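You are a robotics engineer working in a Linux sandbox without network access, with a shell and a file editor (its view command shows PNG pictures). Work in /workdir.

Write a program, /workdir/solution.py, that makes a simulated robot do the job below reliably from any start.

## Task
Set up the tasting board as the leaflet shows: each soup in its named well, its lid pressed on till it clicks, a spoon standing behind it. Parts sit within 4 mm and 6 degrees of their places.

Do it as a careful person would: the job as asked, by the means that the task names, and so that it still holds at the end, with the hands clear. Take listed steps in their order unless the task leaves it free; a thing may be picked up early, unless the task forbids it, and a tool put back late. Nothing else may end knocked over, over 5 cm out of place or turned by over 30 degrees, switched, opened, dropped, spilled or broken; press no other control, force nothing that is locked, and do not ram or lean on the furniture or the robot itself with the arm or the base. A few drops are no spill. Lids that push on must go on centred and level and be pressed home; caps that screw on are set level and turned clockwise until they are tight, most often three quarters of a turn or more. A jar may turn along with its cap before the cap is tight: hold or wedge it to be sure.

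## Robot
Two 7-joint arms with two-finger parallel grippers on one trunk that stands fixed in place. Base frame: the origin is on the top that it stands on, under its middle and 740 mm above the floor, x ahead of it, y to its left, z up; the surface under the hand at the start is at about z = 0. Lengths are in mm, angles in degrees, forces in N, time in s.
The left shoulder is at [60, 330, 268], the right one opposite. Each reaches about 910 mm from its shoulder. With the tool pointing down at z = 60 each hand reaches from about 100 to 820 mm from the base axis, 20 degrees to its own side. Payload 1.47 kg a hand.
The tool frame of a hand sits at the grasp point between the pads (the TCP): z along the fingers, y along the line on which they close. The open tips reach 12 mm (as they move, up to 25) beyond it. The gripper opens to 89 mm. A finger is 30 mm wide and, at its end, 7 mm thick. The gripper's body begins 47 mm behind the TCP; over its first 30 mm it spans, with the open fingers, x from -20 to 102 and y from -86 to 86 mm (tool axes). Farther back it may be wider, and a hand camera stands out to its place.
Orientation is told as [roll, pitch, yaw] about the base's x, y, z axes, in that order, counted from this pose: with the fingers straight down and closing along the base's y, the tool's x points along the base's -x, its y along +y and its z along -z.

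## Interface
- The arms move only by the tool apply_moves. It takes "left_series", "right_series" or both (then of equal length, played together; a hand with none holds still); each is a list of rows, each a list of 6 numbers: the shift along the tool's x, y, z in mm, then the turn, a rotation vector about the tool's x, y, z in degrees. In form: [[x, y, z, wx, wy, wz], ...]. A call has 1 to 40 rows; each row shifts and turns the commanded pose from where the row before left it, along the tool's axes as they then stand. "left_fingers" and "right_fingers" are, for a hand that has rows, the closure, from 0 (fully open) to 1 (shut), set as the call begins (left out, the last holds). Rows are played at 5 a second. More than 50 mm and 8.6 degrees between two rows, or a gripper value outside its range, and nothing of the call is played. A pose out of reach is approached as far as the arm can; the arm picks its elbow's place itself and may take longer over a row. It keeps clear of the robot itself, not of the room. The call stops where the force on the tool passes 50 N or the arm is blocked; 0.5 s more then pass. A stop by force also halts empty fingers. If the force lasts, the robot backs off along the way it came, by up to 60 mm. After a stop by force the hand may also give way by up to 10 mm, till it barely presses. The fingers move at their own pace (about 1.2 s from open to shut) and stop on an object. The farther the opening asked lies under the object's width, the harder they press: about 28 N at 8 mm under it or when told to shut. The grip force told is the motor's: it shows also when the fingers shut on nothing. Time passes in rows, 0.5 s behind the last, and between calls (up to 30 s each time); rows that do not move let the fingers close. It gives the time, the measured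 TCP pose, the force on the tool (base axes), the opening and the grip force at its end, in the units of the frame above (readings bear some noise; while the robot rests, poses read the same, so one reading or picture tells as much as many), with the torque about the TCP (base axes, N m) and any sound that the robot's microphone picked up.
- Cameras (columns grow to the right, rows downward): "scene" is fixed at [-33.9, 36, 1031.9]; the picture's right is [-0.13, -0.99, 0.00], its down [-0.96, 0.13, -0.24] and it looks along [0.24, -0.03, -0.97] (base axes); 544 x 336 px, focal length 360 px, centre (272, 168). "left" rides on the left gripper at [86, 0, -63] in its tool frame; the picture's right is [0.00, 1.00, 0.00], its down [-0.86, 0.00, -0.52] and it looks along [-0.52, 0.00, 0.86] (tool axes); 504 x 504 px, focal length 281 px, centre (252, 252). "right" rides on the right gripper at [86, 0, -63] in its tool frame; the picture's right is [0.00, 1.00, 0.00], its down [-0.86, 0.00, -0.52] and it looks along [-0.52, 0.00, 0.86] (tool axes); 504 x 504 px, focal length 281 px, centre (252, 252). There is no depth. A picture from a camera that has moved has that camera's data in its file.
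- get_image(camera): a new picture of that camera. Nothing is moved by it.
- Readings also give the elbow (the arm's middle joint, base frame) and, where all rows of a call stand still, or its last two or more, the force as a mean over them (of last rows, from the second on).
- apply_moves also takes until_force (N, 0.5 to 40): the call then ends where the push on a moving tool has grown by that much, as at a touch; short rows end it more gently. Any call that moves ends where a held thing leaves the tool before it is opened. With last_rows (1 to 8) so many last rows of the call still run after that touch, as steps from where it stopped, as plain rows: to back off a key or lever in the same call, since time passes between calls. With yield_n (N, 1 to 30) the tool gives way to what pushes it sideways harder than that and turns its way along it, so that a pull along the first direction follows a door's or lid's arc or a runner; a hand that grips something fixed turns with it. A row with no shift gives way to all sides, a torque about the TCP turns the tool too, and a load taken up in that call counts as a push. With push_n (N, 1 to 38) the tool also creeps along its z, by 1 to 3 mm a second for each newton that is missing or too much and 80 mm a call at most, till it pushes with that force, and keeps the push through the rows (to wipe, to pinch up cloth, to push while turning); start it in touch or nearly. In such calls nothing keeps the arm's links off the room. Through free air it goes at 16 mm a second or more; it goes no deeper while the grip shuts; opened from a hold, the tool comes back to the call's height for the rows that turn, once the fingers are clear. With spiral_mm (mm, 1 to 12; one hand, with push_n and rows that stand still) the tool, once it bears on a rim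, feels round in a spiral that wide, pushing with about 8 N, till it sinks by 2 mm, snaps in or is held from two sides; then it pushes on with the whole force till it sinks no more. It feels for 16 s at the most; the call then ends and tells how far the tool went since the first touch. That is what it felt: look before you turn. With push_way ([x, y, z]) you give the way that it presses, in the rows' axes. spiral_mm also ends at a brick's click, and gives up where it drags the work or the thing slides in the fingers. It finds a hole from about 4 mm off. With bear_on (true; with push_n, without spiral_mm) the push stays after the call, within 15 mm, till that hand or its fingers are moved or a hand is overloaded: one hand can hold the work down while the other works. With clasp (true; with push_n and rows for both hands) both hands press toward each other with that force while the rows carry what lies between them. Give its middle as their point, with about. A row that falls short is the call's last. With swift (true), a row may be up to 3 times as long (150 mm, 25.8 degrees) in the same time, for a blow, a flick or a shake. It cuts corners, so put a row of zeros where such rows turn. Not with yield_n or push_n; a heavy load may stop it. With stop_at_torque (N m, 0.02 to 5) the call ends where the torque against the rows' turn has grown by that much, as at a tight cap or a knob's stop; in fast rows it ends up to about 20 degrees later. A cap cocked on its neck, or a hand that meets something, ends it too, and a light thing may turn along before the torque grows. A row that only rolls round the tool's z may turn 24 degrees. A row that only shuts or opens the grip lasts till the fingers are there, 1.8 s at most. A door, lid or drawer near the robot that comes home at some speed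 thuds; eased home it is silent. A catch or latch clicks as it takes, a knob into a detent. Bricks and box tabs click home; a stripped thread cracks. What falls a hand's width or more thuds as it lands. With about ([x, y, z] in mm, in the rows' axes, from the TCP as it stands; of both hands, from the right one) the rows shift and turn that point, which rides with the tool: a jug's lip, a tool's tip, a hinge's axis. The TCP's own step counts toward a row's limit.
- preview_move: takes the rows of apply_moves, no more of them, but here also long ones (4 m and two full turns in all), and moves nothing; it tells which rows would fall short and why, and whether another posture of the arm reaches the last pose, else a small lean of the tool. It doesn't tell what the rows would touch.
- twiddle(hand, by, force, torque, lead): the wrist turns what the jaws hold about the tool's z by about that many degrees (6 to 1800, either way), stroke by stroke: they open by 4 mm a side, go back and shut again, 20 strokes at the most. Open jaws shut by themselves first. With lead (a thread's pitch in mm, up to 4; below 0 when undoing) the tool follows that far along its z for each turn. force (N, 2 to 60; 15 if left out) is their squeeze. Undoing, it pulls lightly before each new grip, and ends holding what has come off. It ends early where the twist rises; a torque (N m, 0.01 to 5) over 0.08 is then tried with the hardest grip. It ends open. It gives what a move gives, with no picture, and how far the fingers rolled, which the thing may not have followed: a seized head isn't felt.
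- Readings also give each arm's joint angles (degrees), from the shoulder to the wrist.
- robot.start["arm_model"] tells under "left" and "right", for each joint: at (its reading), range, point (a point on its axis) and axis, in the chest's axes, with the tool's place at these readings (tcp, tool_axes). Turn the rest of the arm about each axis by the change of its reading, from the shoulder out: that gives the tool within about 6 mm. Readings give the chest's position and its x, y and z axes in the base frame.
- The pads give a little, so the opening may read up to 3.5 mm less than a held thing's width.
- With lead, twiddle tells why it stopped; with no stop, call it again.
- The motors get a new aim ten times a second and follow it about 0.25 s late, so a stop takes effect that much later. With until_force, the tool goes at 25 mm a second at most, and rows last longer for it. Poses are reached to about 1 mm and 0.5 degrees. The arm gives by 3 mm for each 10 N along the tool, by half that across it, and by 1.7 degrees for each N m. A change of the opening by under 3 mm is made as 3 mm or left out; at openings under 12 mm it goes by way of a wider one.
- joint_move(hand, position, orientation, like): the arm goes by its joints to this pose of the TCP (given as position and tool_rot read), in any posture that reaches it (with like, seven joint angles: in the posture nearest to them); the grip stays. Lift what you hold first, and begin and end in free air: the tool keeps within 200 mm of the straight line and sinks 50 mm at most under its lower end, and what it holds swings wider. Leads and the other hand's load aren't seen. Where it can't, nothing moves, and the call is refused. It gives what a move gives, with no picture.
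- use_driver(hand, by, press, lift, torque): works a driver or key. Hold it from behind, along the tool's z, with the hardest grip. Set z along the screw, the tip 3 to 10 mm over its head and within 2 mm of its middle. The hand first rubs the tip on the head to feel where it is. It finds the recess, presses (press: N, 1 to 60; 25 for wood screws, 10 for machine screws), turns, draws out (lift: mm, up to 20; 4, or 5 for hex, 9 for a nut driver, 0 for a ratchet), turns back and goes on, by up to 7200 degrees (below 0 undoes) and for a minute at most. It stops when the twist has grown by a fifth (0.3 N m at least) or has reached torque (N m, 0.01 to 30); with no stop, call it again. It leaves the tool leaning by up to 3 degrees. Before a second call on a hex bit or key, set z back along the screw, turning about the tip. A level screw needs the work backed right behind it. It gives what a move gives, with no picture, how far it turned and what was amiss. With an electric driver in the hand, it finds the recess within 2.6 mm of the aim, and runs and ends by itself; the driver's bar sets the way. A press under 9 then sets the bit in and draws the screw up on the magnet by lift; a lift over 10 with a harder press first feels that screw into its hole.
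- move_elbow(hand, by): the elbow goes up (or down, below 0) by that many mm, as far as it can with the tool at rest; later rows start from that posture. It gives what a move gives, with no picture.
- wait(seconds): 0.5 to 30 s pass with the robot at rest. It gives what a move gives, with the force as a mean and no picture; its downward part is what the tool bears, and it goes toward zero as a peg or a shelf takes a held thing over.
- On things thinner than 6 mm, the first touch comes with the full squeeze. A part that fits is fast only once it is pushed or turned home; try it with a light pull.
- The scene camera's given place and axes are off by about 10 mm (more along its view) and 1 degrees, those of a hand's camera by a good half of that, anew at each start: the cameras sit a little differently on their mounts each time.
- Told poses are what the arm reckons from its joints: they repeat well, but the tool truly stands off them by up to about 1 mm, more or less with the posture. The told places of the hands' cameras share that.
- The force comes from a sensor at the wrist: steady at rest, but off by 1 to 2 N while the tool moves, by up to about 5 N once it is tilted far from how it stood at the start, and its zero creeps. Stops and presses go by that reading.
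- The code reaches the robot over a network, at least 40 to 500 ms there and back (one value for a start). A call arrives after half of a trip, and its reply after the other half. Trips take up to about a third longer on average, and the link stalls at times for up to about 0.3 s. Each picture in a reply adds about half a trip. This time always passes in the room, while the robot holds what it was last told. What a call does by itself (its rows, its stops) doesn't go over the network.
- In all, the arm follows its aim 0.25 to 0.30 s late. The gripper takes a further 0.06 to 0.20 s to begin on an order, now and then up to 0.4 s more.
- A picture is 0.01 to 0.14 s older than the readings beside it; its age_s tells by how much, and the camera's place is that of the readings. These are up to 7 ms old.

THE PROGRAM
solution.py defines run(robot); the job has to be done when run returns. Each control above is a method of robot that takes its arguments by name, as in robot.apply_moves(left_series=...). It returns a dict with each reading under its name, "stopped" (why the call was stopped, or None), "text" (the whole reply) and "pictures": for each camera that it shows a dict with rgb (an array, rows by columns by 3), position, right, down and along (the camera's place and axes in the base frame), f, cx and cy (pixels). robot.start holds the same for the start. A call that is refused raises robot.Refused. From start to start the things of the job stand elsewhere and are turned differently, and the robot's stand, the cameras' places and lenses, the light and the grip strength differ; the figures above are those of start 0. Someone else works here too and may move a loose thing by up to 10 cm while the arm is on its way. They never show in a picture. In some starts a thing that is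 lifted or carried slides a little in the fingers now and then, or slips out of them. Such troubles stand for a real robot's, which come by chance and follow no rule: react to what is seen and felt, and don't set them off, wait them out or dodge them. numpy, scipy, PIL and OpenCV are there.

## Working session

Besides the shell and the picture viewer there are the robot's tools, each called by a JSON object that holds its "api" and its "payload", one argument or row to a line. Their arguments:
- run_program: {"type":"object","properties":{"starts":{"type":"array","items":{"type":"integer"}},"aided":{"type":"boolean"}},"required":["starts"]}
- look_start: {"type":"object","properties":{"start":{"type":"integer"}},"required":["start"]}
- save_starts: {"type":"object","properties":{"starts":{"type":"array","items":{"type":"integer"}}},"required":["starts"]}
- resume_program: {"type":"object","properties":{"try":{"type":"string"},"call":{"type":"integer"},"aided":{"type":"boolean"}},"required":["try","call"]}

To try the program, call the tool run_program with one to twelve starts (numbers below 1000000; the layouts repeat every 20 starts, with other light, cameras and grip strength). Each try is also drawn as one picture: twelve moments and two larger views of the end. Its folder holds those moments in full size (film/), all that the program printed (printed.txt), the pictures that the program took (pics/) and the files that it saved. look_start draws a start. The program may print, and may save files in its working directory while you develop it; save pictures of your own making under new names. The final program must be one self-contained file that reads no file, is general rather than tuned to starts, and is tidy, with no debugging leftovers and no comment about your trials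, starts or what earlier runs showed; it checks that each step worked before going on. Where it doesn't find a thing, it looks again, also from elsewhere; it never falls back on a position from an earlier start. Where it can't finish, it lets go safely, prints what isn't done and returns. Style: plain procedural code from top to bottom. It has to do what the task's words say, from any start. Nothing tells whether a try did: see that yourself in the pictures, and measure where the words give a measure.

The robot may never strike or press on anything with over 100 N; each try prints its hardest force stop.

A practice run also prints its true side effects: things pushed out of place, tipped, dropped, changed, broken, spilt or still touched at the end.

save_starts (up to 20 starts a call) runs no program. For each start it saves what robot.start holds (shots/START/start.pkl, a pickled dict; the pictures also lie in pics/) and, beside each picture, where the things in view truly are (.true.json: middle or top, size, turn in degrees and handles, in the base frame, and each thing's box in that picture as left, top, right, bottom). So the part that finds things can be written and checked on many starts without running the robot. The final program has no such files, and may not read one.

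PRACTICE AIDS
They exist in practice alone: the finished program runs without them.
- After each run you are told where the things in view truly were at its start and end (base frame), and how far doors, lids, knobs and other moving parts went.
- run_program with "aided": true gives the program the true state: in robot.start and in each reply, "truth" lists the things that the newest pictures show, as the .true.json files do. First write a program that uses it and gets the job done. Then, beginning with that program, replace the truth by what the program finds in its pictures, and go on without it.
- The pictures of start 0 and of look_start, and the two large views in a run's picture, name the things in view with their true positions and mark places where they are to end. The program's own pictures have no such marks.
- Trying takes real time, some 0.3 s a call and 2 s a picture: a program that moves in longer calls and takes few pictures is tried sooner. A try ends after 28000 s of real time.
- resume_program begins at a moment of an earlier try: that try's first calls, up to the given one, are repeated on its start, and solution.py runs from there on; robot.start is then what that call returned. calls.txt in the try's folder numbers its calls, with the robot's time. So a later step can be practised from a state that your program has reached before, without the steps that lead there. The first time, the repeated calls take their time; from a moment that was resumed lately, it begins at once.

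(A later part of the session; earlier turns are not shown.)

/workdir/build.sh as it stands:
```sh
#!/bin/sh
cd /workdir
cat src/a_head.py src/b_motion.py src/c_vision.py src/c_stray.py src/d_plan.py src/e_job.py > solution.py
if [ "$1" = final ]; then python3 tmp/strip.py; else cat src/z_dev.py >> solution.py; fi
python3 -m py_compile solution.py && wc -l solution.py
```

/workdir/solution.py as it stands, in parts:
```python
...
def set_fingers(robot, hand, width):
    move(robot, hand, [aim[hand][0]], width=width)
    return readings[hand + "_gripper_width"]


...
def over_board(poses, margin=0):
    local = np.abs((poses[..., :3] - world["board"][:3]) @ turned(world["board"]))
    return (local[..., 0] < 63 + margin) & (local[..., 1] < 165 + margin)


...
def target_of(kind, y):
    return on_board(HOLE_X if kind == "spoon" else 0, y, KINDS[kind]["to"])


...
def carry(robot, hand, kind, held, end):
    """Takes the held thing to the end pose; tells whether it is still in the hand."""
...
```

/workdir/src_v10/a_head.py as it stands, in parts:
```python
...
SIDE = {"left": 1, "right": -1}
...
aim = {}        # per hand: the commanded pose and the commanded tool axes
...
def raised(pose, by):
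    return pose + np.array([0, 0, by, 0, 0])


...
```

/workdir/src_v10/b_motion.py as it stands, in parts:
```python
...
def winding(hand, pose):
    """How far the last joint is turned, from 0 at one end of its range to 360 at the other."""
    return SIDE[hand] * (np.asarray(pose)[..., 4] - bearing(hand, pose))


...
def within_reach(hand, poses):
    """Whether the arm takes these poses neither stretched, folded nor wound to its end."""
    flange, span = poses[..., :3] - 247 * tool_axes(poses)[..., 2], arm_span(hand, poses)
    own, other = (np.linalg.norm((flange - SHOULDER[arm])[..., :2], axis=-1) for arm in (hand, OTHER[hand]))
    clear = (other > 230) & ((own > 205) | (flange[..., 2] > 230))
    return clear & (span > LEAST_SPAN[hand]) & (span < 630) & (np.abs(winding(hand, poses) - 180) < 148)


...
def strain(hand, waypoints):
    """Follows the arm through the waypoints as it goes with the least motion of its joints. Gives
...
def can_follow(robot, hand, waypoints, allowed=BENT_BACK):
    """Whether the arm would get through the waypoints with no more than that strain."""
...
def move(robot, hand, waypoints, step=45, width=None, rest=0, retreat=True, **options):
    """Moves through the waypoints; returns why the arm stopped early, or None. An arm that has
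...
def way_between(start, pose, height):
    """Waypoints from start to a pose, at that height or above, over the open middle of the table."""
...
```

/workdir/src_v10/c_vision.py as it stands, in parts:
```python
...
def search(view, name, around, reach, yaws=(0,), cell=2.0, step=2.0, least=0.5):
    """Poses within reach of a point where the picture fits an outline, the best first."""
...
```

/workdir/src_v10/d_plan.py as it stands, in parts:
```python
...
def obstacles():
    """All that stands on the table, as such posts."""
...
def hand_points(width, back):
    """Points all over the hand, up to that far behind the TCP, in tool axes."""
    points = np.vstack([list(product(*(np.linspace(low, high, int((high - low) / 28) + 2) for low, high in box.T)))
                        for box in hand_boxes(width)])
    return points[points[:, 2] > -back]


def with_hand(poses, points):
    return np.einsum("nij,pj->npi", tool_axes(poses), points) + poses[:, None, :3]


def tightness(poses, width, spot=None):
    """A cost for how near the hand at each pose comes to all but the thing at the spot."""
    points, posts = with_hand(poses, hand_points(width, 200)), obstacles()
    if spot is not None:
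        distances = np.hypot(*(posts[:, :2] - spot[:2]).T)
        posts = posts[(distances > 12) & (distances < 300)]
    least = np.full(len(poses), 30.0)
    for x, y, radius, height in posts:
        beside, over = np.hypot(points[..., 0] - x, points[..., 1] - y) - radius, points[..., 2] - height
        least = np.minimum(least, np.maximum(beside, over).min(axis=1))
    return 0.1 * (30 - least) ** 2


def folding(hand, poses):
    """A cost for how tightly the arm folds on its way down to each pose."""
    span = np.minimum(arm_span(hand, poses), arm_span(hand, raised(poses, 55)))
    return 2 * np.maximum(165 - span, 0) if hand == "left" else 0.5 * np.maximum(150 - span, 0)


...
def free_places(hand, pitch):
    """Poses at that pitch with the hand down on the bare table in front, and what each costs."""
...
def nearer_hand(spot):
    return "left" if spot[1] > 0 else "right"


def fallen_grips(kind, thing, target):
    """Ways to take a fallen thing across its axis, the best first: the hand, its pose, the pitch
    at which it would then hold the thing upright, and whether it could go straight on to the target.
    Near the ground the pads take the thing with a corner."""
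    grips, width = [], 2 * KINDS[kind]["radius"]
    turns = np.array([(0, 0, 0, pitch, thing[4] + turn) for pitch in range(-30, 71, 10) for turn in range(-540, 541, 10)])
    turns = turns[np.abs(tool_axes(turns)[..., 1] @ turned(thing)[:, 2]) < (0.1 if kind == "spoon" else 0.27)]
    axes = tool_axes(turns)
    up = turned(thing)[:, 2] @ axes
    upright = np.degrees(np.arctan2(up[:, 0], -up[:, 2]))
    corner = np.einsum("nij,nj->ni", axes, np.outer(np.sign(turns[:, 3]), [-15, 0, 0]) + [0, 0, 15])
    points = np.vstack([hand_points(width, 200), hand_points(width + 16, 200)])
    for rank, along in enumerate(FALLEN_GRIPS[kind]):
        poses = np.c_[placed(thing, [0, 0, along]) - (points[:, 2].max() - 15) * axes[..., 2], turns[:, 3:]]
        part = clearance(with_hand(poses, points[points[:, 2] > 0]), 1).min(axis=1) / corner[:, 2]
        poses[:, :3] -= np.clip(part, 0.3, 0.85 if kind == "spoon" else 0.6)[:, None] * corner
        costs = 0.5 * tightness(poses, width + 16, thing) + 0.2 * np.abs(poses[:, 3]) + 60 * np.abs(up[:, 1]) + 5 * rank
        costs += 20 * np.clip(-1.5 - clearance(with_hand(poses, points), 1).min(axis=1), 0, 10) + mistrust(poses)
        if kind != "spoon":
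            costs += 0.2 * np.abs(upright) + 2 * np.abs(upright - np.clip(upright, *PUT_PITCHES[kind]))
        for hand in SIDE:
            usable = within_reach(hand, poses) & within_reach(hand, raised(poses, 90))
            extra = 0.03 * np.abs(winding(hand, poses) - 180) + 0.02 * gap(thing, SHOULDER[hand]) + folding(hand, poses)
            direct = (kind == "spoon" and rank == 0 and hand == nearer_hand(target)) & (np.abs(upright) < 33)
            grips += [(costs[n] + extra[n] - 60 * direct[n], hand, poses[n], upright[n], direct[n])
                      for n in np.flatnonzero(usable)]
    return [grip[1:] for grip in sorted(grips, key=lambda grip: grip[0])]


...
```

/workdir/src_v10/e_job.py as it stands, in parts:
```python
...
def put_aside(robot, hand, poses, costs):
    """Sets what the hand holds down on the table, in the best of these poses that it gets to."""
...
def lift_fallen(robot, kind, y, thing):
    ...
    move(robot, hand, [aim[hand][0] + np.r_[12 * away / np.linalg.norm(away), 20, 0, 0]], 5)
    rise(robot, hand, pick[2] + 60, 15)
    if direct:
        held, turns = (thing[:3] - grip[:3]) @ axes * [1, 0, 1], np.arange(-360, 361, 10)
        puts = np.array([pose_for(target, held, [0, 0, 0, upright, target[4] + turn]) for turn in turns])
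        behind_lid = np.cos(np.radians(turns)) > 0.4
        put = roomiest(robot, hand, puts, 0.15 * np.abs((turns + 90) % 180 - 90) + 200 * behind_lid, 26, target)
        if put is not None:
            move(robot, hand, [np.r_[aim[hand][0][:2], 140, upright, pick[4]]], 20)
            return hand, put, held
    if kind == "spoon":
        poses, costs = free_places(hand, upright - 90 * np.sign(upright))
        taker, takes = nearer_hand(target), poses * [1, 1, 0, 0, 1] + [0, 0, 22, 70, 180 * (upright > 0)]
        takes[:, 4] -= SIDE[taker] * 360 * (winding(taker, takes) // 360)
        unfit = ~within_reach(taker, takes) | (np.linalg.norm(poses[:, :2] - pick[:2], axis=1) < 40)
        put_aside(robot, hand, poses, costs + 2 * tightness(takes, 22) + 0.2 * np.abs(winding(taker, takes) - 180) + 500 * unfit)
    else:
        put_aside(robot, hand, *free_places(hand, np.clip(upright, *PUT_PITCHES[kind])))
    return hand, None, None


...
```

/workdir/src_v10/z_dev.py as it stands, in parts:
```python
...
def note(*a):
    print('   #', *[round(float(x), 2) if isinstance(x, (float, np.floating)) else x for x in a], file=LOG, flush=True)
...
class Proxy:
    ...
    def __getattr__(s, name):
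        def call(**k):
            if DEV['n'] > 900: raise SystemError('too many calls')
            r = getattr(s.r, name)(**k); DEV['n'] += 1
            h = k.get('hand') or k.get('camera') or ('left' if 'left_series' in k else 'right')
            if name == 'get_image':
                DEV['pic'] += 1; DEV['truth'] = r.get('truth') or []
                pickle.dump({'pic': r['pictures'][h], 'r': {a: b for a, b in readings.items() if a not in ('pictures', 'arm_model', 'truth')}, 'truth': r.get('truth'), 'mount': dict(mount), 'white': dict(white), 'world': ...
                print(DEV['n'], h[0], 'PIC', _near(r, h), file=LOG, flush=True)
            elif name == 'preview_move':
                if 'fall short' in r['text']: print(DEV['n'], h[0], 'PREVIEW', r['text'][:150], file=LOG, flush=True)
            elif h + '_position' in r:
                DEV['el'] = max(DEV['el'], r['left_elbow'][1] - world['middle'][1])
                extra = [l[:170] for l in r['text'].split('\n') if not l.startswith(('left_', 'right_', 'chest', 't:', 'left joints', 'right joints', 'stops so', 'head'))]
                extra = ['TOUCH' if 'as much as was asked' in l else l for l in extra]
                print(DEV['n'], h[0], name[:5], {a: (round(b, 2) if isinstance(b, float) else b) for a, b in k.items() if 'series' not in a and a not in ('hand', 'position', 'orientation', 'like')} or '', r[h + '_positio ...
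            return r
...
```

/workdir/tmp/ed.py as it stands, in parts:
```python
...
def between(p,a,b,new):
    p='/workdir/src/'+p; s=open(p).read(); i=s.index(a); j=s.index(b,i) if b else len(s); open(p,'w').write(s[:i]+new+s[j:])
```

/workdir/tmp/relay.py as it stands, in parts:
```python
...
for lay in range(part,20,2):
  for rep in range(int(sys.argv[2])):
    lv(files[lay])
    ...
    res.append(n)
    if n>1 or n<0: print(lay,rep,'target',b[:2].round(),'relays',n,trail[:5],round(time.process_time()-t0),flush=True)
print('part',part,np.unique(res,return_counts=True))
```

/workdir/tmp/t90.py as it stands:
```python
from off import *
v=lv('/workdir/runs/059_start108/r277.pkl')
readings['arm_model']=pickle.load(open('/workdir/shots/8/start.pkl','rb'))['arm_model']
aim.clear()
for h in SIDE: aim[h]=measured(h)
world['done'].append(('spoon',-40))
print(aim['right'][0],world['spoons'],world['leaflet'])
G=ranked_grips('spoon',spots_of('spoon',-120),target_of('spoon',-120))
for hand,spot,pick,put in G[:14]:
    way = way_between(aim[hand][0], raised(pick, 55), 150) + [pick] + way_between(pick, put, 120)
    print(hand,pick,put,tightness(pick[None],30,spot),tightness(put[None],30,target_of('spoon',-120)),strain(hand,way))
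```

```bash
cd /workdir && python3 - <<'E'
import sys
sys.path.insert(0,'tmp'); from ed import *
between('d_plan.py','def tightness(','def folding(','''def tightness(poses, width, spot=None):
    """A cost for how near the hand at each pose comes to each sort of thing, but for the one at the spot."""
    points, posts = with_hand(poses, hand_points(width, 200)), obstacles()
    if spot is not None:
        distances = np.hypot(*(posts[:, :2] - spot[:2]).T)
        posts = posts[(distances > 12) & (distances < 300)]
    least = {0: np.full(len(poses), 30.0)}
    for x, y, radius, height in posts:
        beside, over = np.hypot(points[..., 0] - x, points[..., 1] - y) - radius, points[..., 2] - height
        least[radius] = np.minimum(least.get(radius, 30), np.maximum(beside, over).min(axis=1))
    return np.linalg.norm([0.1 * (30 - room) ** 2 for room in least.values()], axis=0)


''')
sub('d_plan.py','int((high - low) / 28) + 2','int((high - low) / 26) + 2')
sub('d_plan.py','''            direct = (kind == "spoon" and rank == 0 and hand == nearer_hand(target)) & (np.abs(upright) < 33)
            grips += [(costs[n] + extra[n] - 60 * direct[n], hand, poses[n], upright[n], direct[n])
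                      for n in np.flatnonzero(usable)]
''','''            direct = (kind == "spoon" and rank == 0) & (np.abs(upright) < 34)
            extra -= (65 if hand == nearer_hand(target) else 50) * direct
            grips += [(costs[n] + extra[n], hand, poses[n], upright[n], direct[n]) for n in np.flatnonzero(usable)]
''')
sub('d_plan.py','''def fallen_grips(kind, thing, target):''','''def laying_places(hand, upright, target):
    """Poses in which the hand can lay down a spoon that it would hold upright at that pitch, and what
    each costs: little only where a hand can then come at the spoon lengthwise, from its bowl."""
    poses, costs = free_places(hand, upright - 90 * np.sign(upright))
    usable = within_reach(hand, poses) & (np.linalg.norm(poses[:, :2] - aim[hand][0][:2], axis=1) > 40)
    poses, costs, least = poses[usable], costs[usable], np.full(usable.sum(), 600.0)
    for taker in SIDE:
        takes = poses * [1, 1, 0, 0, 1] + [0, 0, 22, 70, 180 * (upright > 0)]
        takes[:, 4] -= SIDE[taker] * 360 * (winding(taker, takes) // 360)
        efforts = 2 * tightness(takes, 22) + 0.2 * np.abs(winding(taker, takes) - 180) + folding(taker, takes)
        efforts += 40 * (taker != nearer_hand(target))
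        for n in np.flatnonzero(within_reach(taker, takes) & within_reach(taker, raised(takes, 90)) & (efforts < 250)):
            least[n] = min(least[n], efforts[n] + 60 * strain(taker, way_between(aim[taker][0], takes[n], 150)) ** 2)
    return poses, costs + least


def fallen_grips(kind, thing, target):''')
between('e_job.py','''        poses, costs = free_places(hand, upright - 90''','''    else:
        put_aside(robot, hand, *free_places(hand, np.clip''','''        put_aside(robot, hand, *laying_places(hand, upright, target))
''')
sub('e_job.py','''            move(robot, hand, [np.r_[aim[hand][0][:2], 140, upright, pick[4]]], 20)
''','''            way = [np.r_[aim[hand][0][:2], 140, upright, pick[4]]]
            move(robot, hand, way if can_follow(robot, hand, way) else way_between(aim[hand][0], put, 170)[:-1], 20)
''')
E
cd tmp; (timeout 560 python3 relay.py 0 4 > r0.txt 2>&1 &); timeout 560 python3 relay.py 1 4 > r1.txt 2>&1; sleep 12; cat r0.txt r1.txt | cut -c1-200
```

```text
2 0 target [417. 162.] relays 2 [[427, -169, -139], [433, -177, -139], [309, -291, -96]] 7
14 2 target [469.  53.] relays 2 [[423, -139, -91], [208, 113, 75], [273, 473, -86]] 11
16 3 target [468. -29.] relays 2 [[465, -267, 79], [413, -296, -113], [386, -336, -113]] 11
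part 0 (array([0, 1, 2]), array([13, 24,  3]))
1 0 target [468. 113.] relays 2 [[522, 102, -77], [449, 309, 109], [448, 370, 156]] 10
3 0 target [367. 112.] relays 2 [[430, -92, 141], [379, 252, 128], [375, 310, 111]] 5
13 0 target [468. 313.] relays 2 [[526, 234, -89], [446, 487, 172], [423, 531, 142]] 14
13 2 target [468. 153.] relays 2 [[531, 87, -123], [451, 488, 137], [412, 491, 146]] 14
15 2 target [417. -98.] relays 3 [[490, -272, 116], [384, 253, -152], [380, 266, -152], [375, 324, -94]] 10
17 0 target [418. 113.] relays 2 [[365, -248, -79], [371, 251, 129], [439, 339, 154]] 6
part 1 (array([0, 1, 2, 3]), array([ 7, 27,  5,  1]))
```

```bash
cd /workdir && python3 - <<'E'
import sys
sys.path.insert(0,'tmp'); from ed import *
sub('d_plan.py','''    poses, costs, least = poses[usable], costs[usable], np.full(usable.sum(), 600.0)
''','''    least = np.full(len(poses), 600.0)
''')
sub('d_plan.py','''np.flatnonzero(within_reach(taker, takes) & within_reach(taker, raised(takes, 90)) & (efforts < 250)):''',
'''np.flatnonzero(usable & within_reach(taker, takes) & within_reach(taker, raised(takes, 90)) & (efforts < 250)):''')
E
cd tmp; python3 t90.py | head -5; sed -i 's/for rep in range(int(sys.argv\[2\])):/for rep in range(*map(int,sys.argv[2:])):/; s/if n>1 or n<0/if n>2 or n<0/' relay.py; (timeout 570 python3 relay.py 0 4 12 > r0.txt 2>&1 &); timeout 560 python3 relay.py 1 4 12 > r1.txt 2>&1; sleep 10; cat r0.txt r1.txt | cut -c1-200
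```

```text
[467.8  52.8 138.1   9.8 -90. ] [66] [520.18 129.7    0.     0.     2.  ]
right [ 636.67 -140.8    79.    -10.   -294.94] [ 467.23  -27.73   82.    -10.   -270.2 ] [238.03] [145.47] 0
right [ 636.67 -140.8    79.      0.   -294.94] [ 467.23  -27.73   82.      0.   -270.2 ] [255.62] [141.2] 0
right [ 636.67 -140.8    79.      0.   -114.94] [467.23 -27.73  82.     0.   -90.2 ] [279.59] [141.2] 0
right [ 636.67 -140.8    79.     20.   -114.94] [467.23 -27.73  82.    20.   -90.2 ] [257.53] [148.69] 0
16 8 target [467. 211.] relays 4 [[509, -16, -97], [353, 498, -56], [343, 473, 142], [411, 509, 185], [379, 468, 145]] 30
part 1 (array([0, 1, 2]), array([20, 52,  8]))
```

```bash
cd /workdir && cat tmp/r0.txt | cut -c1-200; cat src/dev1.py src/dev2.py; cat tmp/resume.json | head -20
```

```text
16 8 target [467. 211.] relays 4 [[509, -16, -97], [353, 498, -56], [343, 473, 142], [411, 509, 185], [379, 468, 145]] 30

import pickle
LOG=open('log.txt','w')
SEEN={}
def show(h,tag=''):
    r=readings
    print(h[0],tag,file=LOG,flush=True,*(r[h+'_position'],r[h+'_tool_rot'],'q',[round(a) for a in r[h+'_joint angles']],'el',r[h+'_elbow'],'t',r['t'],[l for l in r['text'].split('\n') if not l.startswith(('left_','right_','chest','t:','left joints','right joints','stops so'))] or ''))
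def snap(robot,h,name):
    r=robot.get_image(camera=h);p=r['pictures'][h]
    for t in r['truth']: SEEN[(t['name'],tuple(t['centre']))]=t
    pickle.dump({'pic':p,'r':{k:v for k,v in readings.items() if k!='pictures'},'truth':r.get('truth')},open(f'{name}.pkl','wb'))
def run(robot):
    readings.update(robot.start)
    for h in SIDE: aim[h]=measured(h)
    b=[t for t in robot.start['truth'] if t['name']=='leaflet'][0]['centre']
    for h in SIDE:
        go_home(robot,h);show(h,'home');snap(robot,h,h[0]+'home')
    bb=None
    for h,s in SIDE.items():
        move(robot,h,[[370,50,310,0,0]]);show(h);snap(robot,h,h[0]+'wide')
        if bb is None:
            bb=[t for t in readings['truth'] if t['name']=='tasting board']
            bb=bb[0]['centre'] if bb else [50*round((b[0]-230-19)/50)+19,50*round((b[1]+8)/50)-8]
        bx,by=bb[:2]
        for k,(dx,dy,z,yaw) in enumerate([(10,0,140,10),(-20,-30,130,90),(-70,0,150,170)]):
            move(robot,h,[[bx+dx,by+s*dy,z,0,s*yaw]]);show(h);snap(robot,h,h[0]+f'cal{k}')
        move(robot,h,[[340,by+s*60,300,0,s*150]]);show(h);snap(robot,h,h[0]+'back')
        move(robot,h,[[380,by+s*200,300,0,s*90]]);show(h);snap(robot,h,h[0]+'side')
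        go_home(robot,h);show(h,'home')

    items=[t for t in list(SEEN.values()) if 'soup' in t['name'] or 'lid' in t['name'] or t['name']=='spoon block']
    for h,s in SIDE.items():
        for k,t in enumerate(items):
            c=np.array(t['centre'][:2]);own='left' if 'soup' in t['name'] else 'right'
            use=own if np.linalg.norm(c-SHOULDER[own])>235 else [x for x in SIDE if x!=own][0]
            o=c-SHOULDER[h]
            if use!=h or np.linalg.norm(o)>690: continue
            az=np.degrees(np.arctan2(o[1],o[0]))
            z=125 if 'soup' in t['name'] else 170 if 'block' in t['name'] else 110
            yaw=t['yaw'] if 'block' in t['name'] else az+s*(50 if c[0]>bx else 50+40*(k%3))
            a=aim[h][0]
            move(robot,h,[[min(a[0],bx),a[1],200,0,a[4]],[min(c[0],bx),c[1],200,0,yaw],[*c,200,0,yaw],[*c,z,0,yaw]]);show(h,t['name']+str(c));snap(robot,h,h[0]+f'hov{k}_'+t['name'].split()[0])
        a=aim[h][0]
        move(robot,h,[[a[0],a[1],200,0,a[4]],[min(a[0],bx),a[1],250,0,a[4]]])
        go_home(robot,h);show(h,'home')
LOG=open('log.txt','w')
def show(h,tag=''):
    r=readings
    print(h[0],tag,file=LOG,flush=True,*(r[h+'_position'],r[h+'_tool_rot'],'q',[round(a) for a in r[h+'_joint angles']],'el',r[h+'_elbow'],'t',r['t'],[l for l in r['text'].split('\n') if not l.startswith(('left_','right_','chest','t:','left joints','right joints','stops so','head'))] or ''))
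def run(robot):
    readings.update(robot.start)
    for h in SIDE: aim[h]=measured(h)
    for h in SIDE: go_home(robot,h)
    h='right'
    for az in (0,45):
      for r in (110,135,160,190):
        c=SHOULDER[h]+r*np.array([np.cos(np.radians(az)),np.sin(np.radians(az))])
        for dy in (-180,-140,-100):
            out=[]
            for pitch in (0,-8,-16,-24):
                P=steps_along(aim[h][0],[[*(c+[100,0]),200,pitch,az+dy],[*c,120,pitch,az+dy],[*c,34,pitch,az+dy]],150)
                t=robot.preview_move(right_series=rows_for(h,P))['text']
                out.append((pitch,len(P),t[:330]))
            print(az,r,dy,file=LOG)
            for o in out: print('    ',*o,file=LOG)
[{"pkl": "/workdir/runs/016_start6/r107.pkl", "t": 192.2, "kind": "lid", "seed": 2}, {"pkl": "/workdir/runs/016_start17/r104.pkl", "t": 147.5, "kind": "lid", "seed": 3}, {"pkl": "/workdir/runs/016_start15/l034.pkl", "t": 59.1, "kind": "cup", "seed": 4}, {"pkl": "/workdir/runs/016_start0/l031.pkl", "t": 49.4, "kind": "cup", "seed": 5}, {"pkl": "/workdir/runs/016_start10/r210.pkl", "t": 328.5, "kind": "spoon", "seed": 6}, {"pkl": "/workdir/runs/016_start15/r207.pkl", "t": 307.7, "kind": "spoon", "seed": 7}, {"pkl": "/workdir/runs/016_start10/r109.pkl", "t": 171.2, "kind": "lid", "seed": 1}, {"pkl": "/workdir/runs/027_start15/r303.pkl", "t": 812.0, "kind": "spoon"}, {"pkl": "/workdir/runs/038_start15/r307.pkl", "t": 448.1, "kind": "spoon", "seed": 1}, {"pkl": "/workdir/runs/040_start35/l155.pkl", "t": 254.5, "kind": "cup"}, {"pkl": "/workdir/runs/043_start52/r224.pkl", "t": 366.8, "hand": "right"}, {"pkl": "/workdir/runs/043_start52/r273.pkl", "t": 441.7, "hand": "right"}, {"pkl": "/workdir/runs/043_start52/l407.pkl", "t": 730.7, "hand": "left"}, {"pkl": "/workdir/runs/043_start45/r104.pkl",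 "t": 184.7, "flip": 1}, {"pkl": "/workdir/runs/042_start40/r108.pkl", "t": 154.4, "flip": 2}]
```

```bash
cd /workdir && cat > tmp/drill.py <<'E'

# ---- practice drill: each spoon is let go of once on its way
PATIENCE = 4000
_deliver, DROPPED = deliver, set()
def deliver(robot, hand, kind, y, put, held):
    if kind != 'spoon' or y in DROPPED:
        return _deliver(robot, hand, kind, y, put, held)
    DROPPED.add(y)
    rng = np.random.default_rng(int(abs(robot.start['right_position'][1] * 10)) + y + 500)
    a, b, P = aim[hand][0], target_of(kind, y), obstacles()
    for _ in range(500):
        p = (a + (b - a) * rng.uniform())[:2] + rng.normal(size=2) * 35
        if (np.linalg.norm(p - P[:, :2], axis=1) - P[:, 2]).min() > 8 and not over_board(np.r_[p, 0], 5) and p[0] < b[0] + 40: break
    carry(robot, hand, kind, held, np.r_[p, 112, a[3:]])
    note('DRILL', p)
    set_fingers(robot, hand, 30)
    return False
E
sed -i "s/DEV\['n'\] > 900/DEV['n'] > 1500/" src/z_dev.py; sed -i 's/{DEV\[.n.\]:03d}/{DEV['"'"'n'"'"']:03d}/' src/z_dev.py; ./build.sh && cat tmp/drill.py >> solution.py && python3 -m py_compile solution.py; cat tmp/r0.txt
```

```text
1610 solution.py
16 8 target [467. 211.] relays 4 [[509, -16, -97], [353, 498, -56], [343, 473, 142], [411, 509, 185], [379, 468, 145]] 30
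part 0 (array([0, 1, 2, 4]), array([20, 52,  7,  1]))
```

{"api": "run_program", "payload": {
  "starts": [124],
  "aided": true
}}

```text
start 124: the program ran to its end; ended at 3497 s after 1501 calls; force stops 0; side effects: none; picture: runs/060_start124/film.png
truly, at the start (base frame, mm): tomato soup sample middle [551.0, 342.0, 23.0], turned 120.0 degrees; split pea soup sample middle [381.0, 390.0, 23.0], turned -42.0 degrees; corn soup sample middle [242.0, 290.0, 23.0], turned 140.0 degrees; black bean soup sample middle [265.0, 153.0, 23.0], turned 93.0 degrees; tasting spoon middle [486.0, -220.0, 52.0], turned -85.0 degrees; tasting spoon middle [490.0, -264.0, 52.0], turned -85.0 degrees; tasting spoon middle [493.0, -308.0, 52.0], turned -85.0 degrees; tasting spoon middle [497.0, -351.0, 52.0], turned -85.0 degrees; dome lid middle [268.0, -110.0, 9.0], turned -156.0 degrees; dome lid middle [196.0, -195.0, 9.0], turned 86.0 degrees; dome lid middle [338.0, -212.0, 9.0], turned -107.0 degrees; dome lid middle [387.0, -332.0, 9.0], turned 73.0 degrees; tasting board middle [419.0, 42.0, 12.0], turned -90.0 degrees; spoon block middle [492.0, -286.0, 11.0], turned -85.0 degrees; leaflet middle [656.0, 22.0, 133.0], turned -97.0 degrees
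truly, at the end (base frame, mm): tomato soup sample middle [419.0, 163.0, 32.0], turned 120.0 degrees; split pea soup sample middle [419.0, 83.0, 32.0], turned -41.0 degrees; corn soup sample middle [419.0, 3.0, 32.0], turned 110.0 degrees; black bean soup sample middle [419.0, -77.0, 32.0], turned 108.0 degrees; tasting spoon middle [469.0, 82.0, 55.0], turned -89.0 degrees; tasting spoon middle [472.0, 7.0, 54.0], turned -128.0 degrees; tasting spoon middle [468.0, -77.0, 55.0], turned 81.0 degrees; dome lid middle [419.0, 83.0, 57.0], turned 174.0 degrees; dome lid middle [419.0, -77.0, 57.0], turned 82.0 degrees; dome lid middle [419.0, 163.0, 57.0], turned -106.0 degrees; dome lid middle [419.0, 3.0, 57.0], turned 75.0 degrees; tasting board middle [419.0, 43.0, 12.0], turned -90.0 degrees; leaflet middle [683.0, 25.0, 133.0], turned -95.0 degrees; spoon block middle [492.0, -286.0, 11.0], turned -85.0 degrees; spoon carton middle [733.0, -258.0, 58.0], turned -88.0 degrees; spoon carton middle [727.0, -318.0, 58.0], turned -91.0 degrees
ers
    move(robot, hand, [aim[hand][0]], width=width)
    ~~~~^^^^^^^^^^^^^^^^^^^^^^^^^^^^^^^^^^^^^^^^^^
  File "solution.py", line 209, in move
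    reply = robot.apply_moves(**rows_for(hand, part), **options)
  File "solution.py", line 1578, in call
    if DEV['n'] > 1500: raise SystemError('too many calls')
                        ^^^^^^^^^^^^^^^^^^^^^^^^^^^^^^^^^^^
SystemError: too many calls

elbow 357 done 12 {}
```

```bash
cd /workdir && awk '/== serve spoon 120/{p=1} p' runs/060_start124/log.txt | grep -E "^==|DRILL|# fallen|# TRUE|STUCK|# tip|# seat|leant|passed its|out of reach|# mark|# stance" | grep -v "^== fetch\|^== serve" | cut -c1-150 | sed 's/array//g; s/   */ /g' | head -150
```

```text
 # DRILL [ 498.8 -129.1]
== hunt spoon 120
 # TRUE [(([ 0.3, -0.1, 0.2]), 0)]
== lift_fallen spoon 120
 # fallen grip left [ 498.1 -128.6 57.9 20. 157.3] 19.18
== hunt spoon 120
 # TRUE [(([-0.4, -0.3, 0.9]), 90)]
== lift_fallen spoon 120
 # fallen grip right [533.7 -91.2 26.9 10. -82.4] 102.08
== hunt spoon 120
 # TRUE [(([-0.5, 0.1, 1. ]), 90)]
== lift_fallen spoon 120
 # fallen grip right [ 533.7 -91.5 26.7 -10. -262.1] -101.97
== hunt spoon 120
 # TRUE [(([-0.2, -0.3, 0.6]), 90)]
== lift_fallen spoon 120
 # fallen grip right [ 536.4 -112.8 28.6 -20. -82.2] 72.24
== hunt spoon 120
 # TRUE [(([-0.4, -0.3, 1. ]), 90)]
== lift_fallen spoon 120
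 # fallen grip right [ 536. -108.6 25. 0. -82.2] 91.8
== hunt spoon 120
 # TRUE [(([-0.3, -0.2, 1. ]), 90)]
== lift_fallen spoon 120
 # fallen grip right [ 535.8 -108.7 25. 0. -262.6] -92.64
== put_aside right
== hunt spoon 120
 # TRUE [(([-1.3, 0.6, -0.7]), 70)]
== lift_fallen spoon 120
 # fallen grip right [ 435.6 -153.6 27.6 0. -83.2] 67.5
== put_aside right
== hunt spoon 120
 # TRUE [(([-1.6, -1.8, -0.2]), 90)]
== lift_fallen spoon 120
 # fallen grip left [212.1 -7.9 25.5 60. 64.3] -29.51
== deliver left spoon 120
 # mark [0.4 0. 0. 0. 0. ] 1.0
== set_spoon left
 # tip [ 1.2 -0.8 3.4] hole [10.4 0.6]
 # seat [ -0.4 0.7 -14.1 -0.2 0.2]
 # DRILL [ 474.6 -168.2]
== hunt spoon 40
 # TRUE [(([-0.6, 0.1, 0.5]), 0)]
== lift_fallen spoon 40
 # fallen grip left [ 474.3 -165.2 57.6 -10. 99.7] -10.0
== deliver left spoon 40
 # mark [0.1 0.5 0. 0. 0. ] 1.0
== set_spoon left
 # tip [0.1 0.3 2.5] hole [8.6 0. ]
 # seat [-0.4 -0. -2.9 0. -0.2]
 # tip [-0.1 0.2 0.1] hole [ 8.9 -0.3]
 # seat [-0.1 -0.3 -2.7 0. -0.2]
 # tip [-0.6 0.1 0.2] hole [ 9.4 -0.9]
 # seat [ 0.2 -0.3 -2.2 0. -0.2]
 # tip [ 0.1 -0. -0. ] hole [ 9.5 -0.8]
 # seat [ 0.5 -0.5 -2. 0. -0.2]
== put_aside left
== hunt spoon 40
 # TRUE [(([-0.1, 1.5, -0.1]), 90)]
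== lift_fallen spoon 40
 # fallen grip left [272.1 16.7 25. 0. 132.5] 89.27
== put_aside left
== hunt spoon 40
 # TRUE [(([-0.5, 0.7, -0.4]), 90)]
== lift_fallen spoon 40
 # fallen grip right [ 170.4 -63.9 25. 0. -134.9] 90.53
== put_aside right
== hunt spoon 40
 # TRUE [(([-1. , -1.5, -0.4]), 90)]
== lift_fallen spoon 40
 # fallen grip left [212.5 -8.3 25.5 60. 64.2] -29.71
== deliver left spoon 40
 # mark [0.4 0.4 0. 0. 0. ] 1.0
== set_spoon left
 # tip [1. 0.5 3. ] hole [9.4 0.9]
 # seat [ 0.8 -0.3 -10.8 0.2 0.1]
 # DRILL [ 428.6 -250.8]
== hunt spoon -40
 # TRUE [(([ 0.1, -0.6, 0.1]), 0)]
== lift_fallen spoon -40
 # fallen grip left [ 430. -251.4 57.4 0. 187.5] -1.63
== hunt spoon -40
 # TRUE [(([-0.8, -0.5, 0. ]), 71)]
== lift_fallen spoon -40
 # fallen grip right [ 432.6 -263. 25. 0. -22.4] -69.92
== put_aside right
== hunt spoon -40
 # TRUE [(([-1.2, -0.1, 0.1]), 90)]
== lift_fallen spoon -40
 # fallen grip right [ 338.9 -284.7 25.2 60. -108.3] -28.39
== deliver right spoon -40
 # mark [0.5 1.9 0. 0. 0. ] 1.0
== set_spoon right
 # tip [ 1.4 -0.4 0.3] hole [7.3 0. ]
 # seat [-0.2 -0.2 -1.7 0.1 0.3]
 # tip [ 0.6 -0. -0.4] hole [9.1 0. ]
 # seat [ 0.2 -0. -1.4 0.1 0.3]
 # tip [-0.3 0.3 -0.1] hole [9.6 0.7]
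 # seat [ 0.2 -0.3 -3.9 0.2 0.3]
 # tip [-0.2 -0.4 0.4] hole [ 9.9 -0.1]
 # seat [-0.4 -0. -5.9 0.2 0.3]
== put_aside right
== hunt spoon -40
 # TRUE [(([-0.6, -0.5, 1.6]), 90)]
== lift_fallen spoon -40
 # fallen grip left [192.6 37.2 24.3 0. 173.3] -91.29
== put_aside left
== hunt spoon -40
 # TRUE [(([0.4, 1.1, 0.8]), 90)]
== lift_fallen spoon -40
 # fallen grip right [205.2 -22.1 25. 0. -97.2] 92.1
== put_aside right
== hunt spoon -40
 # TRUE [(([-1.5, -1.4, 1.3]), 90)]
== lift_fallen spoon -40
 # fallen grip left [211.2 74. 24.3 60. 69. ] -33.7
== deliver left spoon -40
 # mark [-0.1 0.1 0. 0. 0. ] 1.0
== set_spoon left
 # tip [1. 0.3 5.6] hole [12.4 0.8]
 # seat [-1.1 -1. 1.9 0.3 -0.2]
 # tip [-0.1 -0.1 0.3] hole [10.8 0.7]
 # seat [-1.4 -0.8 0.9 0.1 -0.2]
 # tip [ 0.1 -0.6 -0.3] hole [10.5 0.3]
 # seat [-1.9 -0.9 -0.4 0.1 -0.2]
 # tip [-1. 0.4 0.7] hole [11.8 1.5]
 # seat [-1.6 -1.1 0.1 0.1 -0.2]
== put_aside left
== hunt spoon -40
 # TRUE [(([-0.1, 2. , 1.2]), 90)]
== lift_fallen spoon -40
 # fallen grip right [239.5 -92.8 24.3 60. -58.6] -31.57
== deliver right spoon -40
 # mark [0.8 2.3 0. 0. 0. ] 1.0
== set_spoon right
 # tip [ 3.8 -1. 0.2] hole [ 5.9 -0.5]
 # seat [ 0. 0.5 -14.1 0.1 0.1]
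 # DRILL [ 497.9 -170.8]
== hunt spoon -120
 # TRUE [(([-0.7, -1.8, 0.4]), 90)]
== lift_fallen spoon -120
 # fallen grip right [ 175. -194.2 28.4 -20. -103.2] 70.8
== put_aside right
== hunt spoon -120
 # TRUE [(([-0.9, 0.1, -0.4]), 90)]
== lift_fallen spoon -120
 # fallen grip right [208.3 -64.6 25. 0. -57.5] -89.36
== put_aside right
== hunt spoon -120
 # TRUE [(([-1.3, -0.1, -0.4]), 90)]
```

```bash
cd /workdir && awk '/== serve spoon -120/{p=1} p' runs/060_start124/log.txt | grep -E "^==|DRILL|# fallen|# TRUE|STUCK|# tip|# seat|leant|passed its|out of reach|# stance" | grep -v "^== fetch\|^== serve\|^== lift\|^== hunt" | cut -c1-150 | sed 's/array//g; s/   */ /g' | tail -n +9 | head -90; echo; awk '/== deliver left spoon 40/{p=1} p' runs/060_start124/log.txt | head -24 | cut -c1-190
```

```text
 # fallen grip right [206.7 6. 25.5 60. -82.3] -29.2
== deliver right spoon -120
== set_spoon right
 # tip [ 0.6 -0.4 0.6] hole [8.7 0.1]
 # seat [-0. 0.3 -8.5 0.1 0.1]
== straighten spoon 120
 # stance [-0.9 -0.3] -138.46 ['T0 Y222[-1.0, 1.0]']
 # stance [-0.1 -0.4] -42.84 ['T0 Y-43[0.0, 0.0]']
 # stance [-0. -0.6] -0.55 ['T0 Y0[0.0, 0.0]']
== straighten spoon 40
 # stance [-6.4 6.5] -176.83 ['T10 Y183[-5.0, 5.0]']
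 # stance [-6.6 -2.9] -178.39 ['T7 Y182[-5.0, -2.0]']
 # stance [-6.5 -4. ] -175.88 ['T8 Y185[-5.0, -3.0]']
 # stance [ 2.3 -7. ] -156.74 ['T7 Y200[2.0, -4.0]']
 # stance [5.8 6.6] -65.73 ['T10 Y-64[4.0, 4.0]']
 # stance [0.9 5.3] 1.69 ['T7 Y3[0.0, 4.0]']
 # stance [ 0.1 -0.7] 3.93 ['T0 Y4[0.0, -1.0]']
 # stance [ 0.2 -0.8] -0.36 ['T0 Y1[0.0, -1.0]']
== straighten spoon -40
 # stance [-6.8 2.5] -9.32 ['T8 Y-9[-5.0, 2.0]']
 # stance [-6.6 4.7] -15.37 ['T9 Y-14[-5.0, 3.0]']

== deliver left spoon 40
693 l apply  [480.9, -175.3, 87.3] [0.0, -10.0, 99.7] F [-0.1, 0.4, 0.3] w 6.0 q [-106, -65, 131, 53, 37, 84, -44] t 1617.5 
694 l apply  [465.6, 80.4, 102.3] [0.0, -10.0, 179.9] F [-0.2, 0.4, 0.2] w 6.0 q [-88, -42, 107, 113, 46, 72, -2] t 1622.1 
695 l PIC spoon d[3.4, 0.6, -9.3] z[47.0, 138.0] yaw-4.0 tilt0
   # mark [0.1 0.5 0.  0.  0. ] 1.0
== set_spoon left
696 l apply  [456.2, 81.7, 99.9] [0.0, -10.0, 179.9] F [0.0, 0.5, 0.1] w 6.0 q [-86, -42, 106, 115, 46, 71, -2] t 1624.1 
697 l apply {'until_force': 2.5} [457.9, 81.6, 80.4] [0.0, -10.0, 179.9] F [-0.1, 0.5, 0.5] w 6.0 q [-88, -43, 109, 116, 48, 69, -4] t 1626.2 
698 l apply {'until_force': 2.5} [458.4, 81.5, 80.2] [0.0, -10.0, 179.9] F [0.1, 0.5, 0.5] w 6.0 q [-88, -43, 109, 115, 48, 69, -4] t 1627.7 ['TOUCH']
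699 l PIC spoon d[2.6, 0.5, -9.2] z[25.0, 116.0] yaw-4.0 tilt0
   # tip [0.1 0.3 2.5] hole [8.6 0. ]
700 l apply  [466.3, 81.8, 84.4] [0.0, -10.0, 179.9] F [-0.2, 0.4, -0.5] w 6.0 q [-90, -44, 109, 114, 48, 70, -4] t 1630.5 
701 l apply {'until_force': 2.5} [467.2, 80.9, 82.1] [0.0, -10.0, 179.9] F [0.2, 0.5, 0.0] w 6.0 q [-90, -44, 110, 113, 48, 70, -4] t 1631.9 
702 l apply {'until_force': 2.5} [466.6, 81.5, 77.3] [0.0, -10.0, 179.9] F [0.1, 0.5, -0.1] w 6.0 q [-90, -44, 110, 114, 49, 69, -4] t 1633.5 ['TOUCH']
   # seat [-0.4 -0.  -2.9  0.  -0.2]
703 l apply  [467.2, 81.4, 102.9] [0.0, -9.9, 179.9] F [0.0, 0.5, 0.1] w 6.0 q [-89, -42, 107, 113, 46, 72, -3] t 1634.8 
704 l apply  [456.5, 81.1, 102.5] [0.0, -10.0, 179.9] F [0.3, 0.4, 0.2] w 6.0 q [-86, -42, 106, 115, 46, 71, -2] t 1636.0 
705 l apply {'until_force': 2.5} [457.7, 81.9, 82.2] [0.0, -10.0, 179.9] F [0.2, 0.2, 0.1] w 6.0 q [-88, -43, 109, 116, 48, 69, -4] t 1638.0 
706 l apply {'until_force': 2.5} [458.3, 82.0, 80.3] [0.0, -10.0, 179.9] F [0.2, 0.2, 1.0] w 6.0 q [-88, -44, 109, 115, 49, 69, -4] t 1639.9 ['TOUCH']
707 l PIC spoon d[2.7, 1.0, -9.3] z[25.0, 116.0] yaw-5.0 tilt0
   # tip [-0.1  0.2  0.1] hole [ 8.9 -0.3]
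708 l apply  [466.5, 81.5, 84.3] [0.0, -10.0, 179.9] F [-0.1, 0.8, 0.1] w 6.0 q [-90, -44, 109, 114, 48, 70, -4] t 1642.7 
709 l apply {'until_force': 2.5} [466.5, 81.7, 82.1] [0.0, -10.0, 179.9] F [-0.1, 0.4, 0.2] w 6.0 q [-90, -44, 110, 114, 48, 70, -4] t 1643.9 
710 l apply {'until_force': 2.5} [467.0, 81.4, 77.6] [0.0, -10.0, 179.9] F [0.1, 0.5, 0.1] w 6.0 q [-90, -44, 110, 114, 49, 70, -4] t 1645.6 ['TOUCH']
```

```bash
cd /workdir && awk '/== deliver left spoon -40/{p=1} p' runs/060_start124/log.txt | head -14 | cut -c1-170; awk '/== deliver right spoon -40/{p=1} p' runs/060_start124/log.txt | head -14 | cut -c1-170; grep -h PREVIEW runs/060_start124/log.txt | cut -d' ' -f2- | sed 's/[0-9]\+/N/g' | sort | uniq -c | sort -rn | head -5 | cut -c1-200
python3 - <<'E'
import re,glob,collections
C=collections.Counter()
for f in glob.glob('/workdir/runs/0[456]*/log.txt'):
    for l in open(f):
        m=re.search(r"# stance \[([^]]*)\] (\S+) \['T(\d+) Y(-?\d+)",l)
        if m:
            tw,T,Y=float(m[2]),int(m[3]),int(m[4]); e=abs((tw-Y+180)%360-180)
            C['lean' if T>3 else 'up', 'seen180' if abs(tw)>160 else 'seen0' if abs(tw)<20 else 'other','wrong' if e>90 else 'ok']+=1
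print(sorted(C.items()))
E
```

```text
== deliver left spoon -40
1135 l apply  [199.2, 73.4, 84.5] [0.0, -33.6, 68.9] F [-0.3, 0.3, 0.2] w 6.0 q [-18, -53, 92, 140, 30, 71, -67] t 2660.7 
1136 l apply  [492.1, -4.2, 98.8] [0.3, -33.7, 169.9] F [-0.2, -0.1, 0.1] w 6.0 q [-119, -68, 115, 59, 58, 115, 0] t 2666.4 
1137 l PIC spoon d[-24.1, 5.2, -11.8] z[41.0, 133.0] yaw-109.0 tilt4
   # mark [-0.1  0.1  0.   0.   0. ] 1.0
== set_spoon left
1138 l apply  [483.7, -3.4, 96.7] [0.2, -33.7, 170.0] F [0.4, 0.4, -0.1] w 6.0 q [-116, -67, 115, 63, 58, 114, -1] t 2668.6 
1139 l apply {'until_force': 2.5} [482.7, -3.9, 80.4] [0.2, -33.7, 169.9] F [0.4, 0.2, 0.7] w 6.0 q [-116, -68, 115, 64, 58, 113, -2] t 2670.9 ['TOUCH']
1140 l PIC spoon d[-23.7, 4.9, -11.4] z[23.0, 114.0] yaw-109.0 tilt4
   # tip [1.  0.3 5.6] hole [12.4  0.8]
1141 l apply  [493.4, -4.5, 85.1] [0.2, -33.3, 169.9] F [-0.5, 0.0, 1.5] w 6.0 q [-118, -69, 116, 60, 58, 114, -1] t 2673.7 
1142 l apply {'until_force': 2.5} [494.1, -3.4, 84.1] [0.2, -33.5, 169.9] F [0.4, 0.0, 0.2] w 6.0 q [-119, -69, 116, 59, 58, 114, -1] t 2675.1 ['TOUCH']
1143 l apply {'until_force': 2.5} [493.9, -4.2, 82.3] [0.2, -33.4, 169.8] F [0.3, 0.1, 0.1] w 6.0 q [-119, -69, 116, 60, 59, 114, -1] t 2676.6 ['TOUCH']
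   # seat [-1.1 -1.   1.9  0.3 -0.2]
== deliver right spoon -40
981 r apply  [334.5, -295.3, 87.9] [0.3, -28.4, -108.4] F [-0.6, 0.7, 0.5] w 6.0 q [-38, -17, 62, 153, -8, 54, -46] t 2294.9 
982 r apply  [489.9, -2.4, 101.6] [0.2, -28.2, 170.3] F [-0.8, 0.9, 0.6] w 6.0 q [-2, 49, 46, 83, -13, 80, 52] t 2301.5 
983 r PIC spoon d[-22.9, 4.4, -9.6] z[46.0, 137.0] yaw84.0 tilt2
   # mark [0.5 1.9 0.  0.  0. ] 1.0
== set_spoon right
984 r apply  [481.8, -0.8, 99.0] [0.3, -28.2, 170.3] F [-1.0, 0.7, 0.1] w 6.0 q [-3, 48, 47, 85, -12, 79, 53] t 2303.7 
985 r apply {'until_force': 2.5} [483.1, -0.6, 79.5] [0.2, -28.2, 170.3] F [-0.7, 0.7, 0.6] w 6.0 q [-2, 49, 45, 86, -13, 77, 52] t 2305.7 
986 r apply {'until_force': 2.5} [483.2, -0.8, 78.8] [0.2, -28.2, 170.3] F [-0.8, 0.9, 1.1] w 6.0 q [-2, 49, 45, 86, -13, 77, 52] t 2307.3 ['TOUCH']
987 r PIC spoon d[-23.2, 3.8, -9.8] z[23.0, 115.0] yaw85.0 tilt2
   # tip [ 1.4 -0.4  0.3] hole [7.3 0. ]
988 r apply  [490.1, 0.2, 82.2] [0.2, -28.2, 170.3] F [-0.7, 0.9, 0.7] w 6.0 q [-1, 50, 45, 83, -13, 78, 52] t 2310.0 
989 r apply {'until_force': 2.5} [490.1, -0.8, 80.1] [0.2, -28.2, 170.3] F [-0.8, 0.9, 0.5] w 6.0 q [-2, 50, 45, 84, -13, 78, 52] t 2311.3 
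990 r apply {'until_force': 2.5} [490.5, -1.3, 77.0] [0.3, -28.3, 170.3] F [-0.6, 0.7, 0.5] w 6.0 q [-1, 50, 44, 84, -13, 78, 52] t 2312.8 ['TOUCH']
[(('lean', 'other', 'ok'), 12), (('lean', 'seen0', 'ok'), 240), (('lean', 'seen180', 'ok'), 4), (('lean', 'seen180', 'wrong'), 1), (('up', 'other', 'ok'), 7), (('up', 'seen0', 'ok'), 739), (('up', 'seen180', 'ok'), 2)]
```

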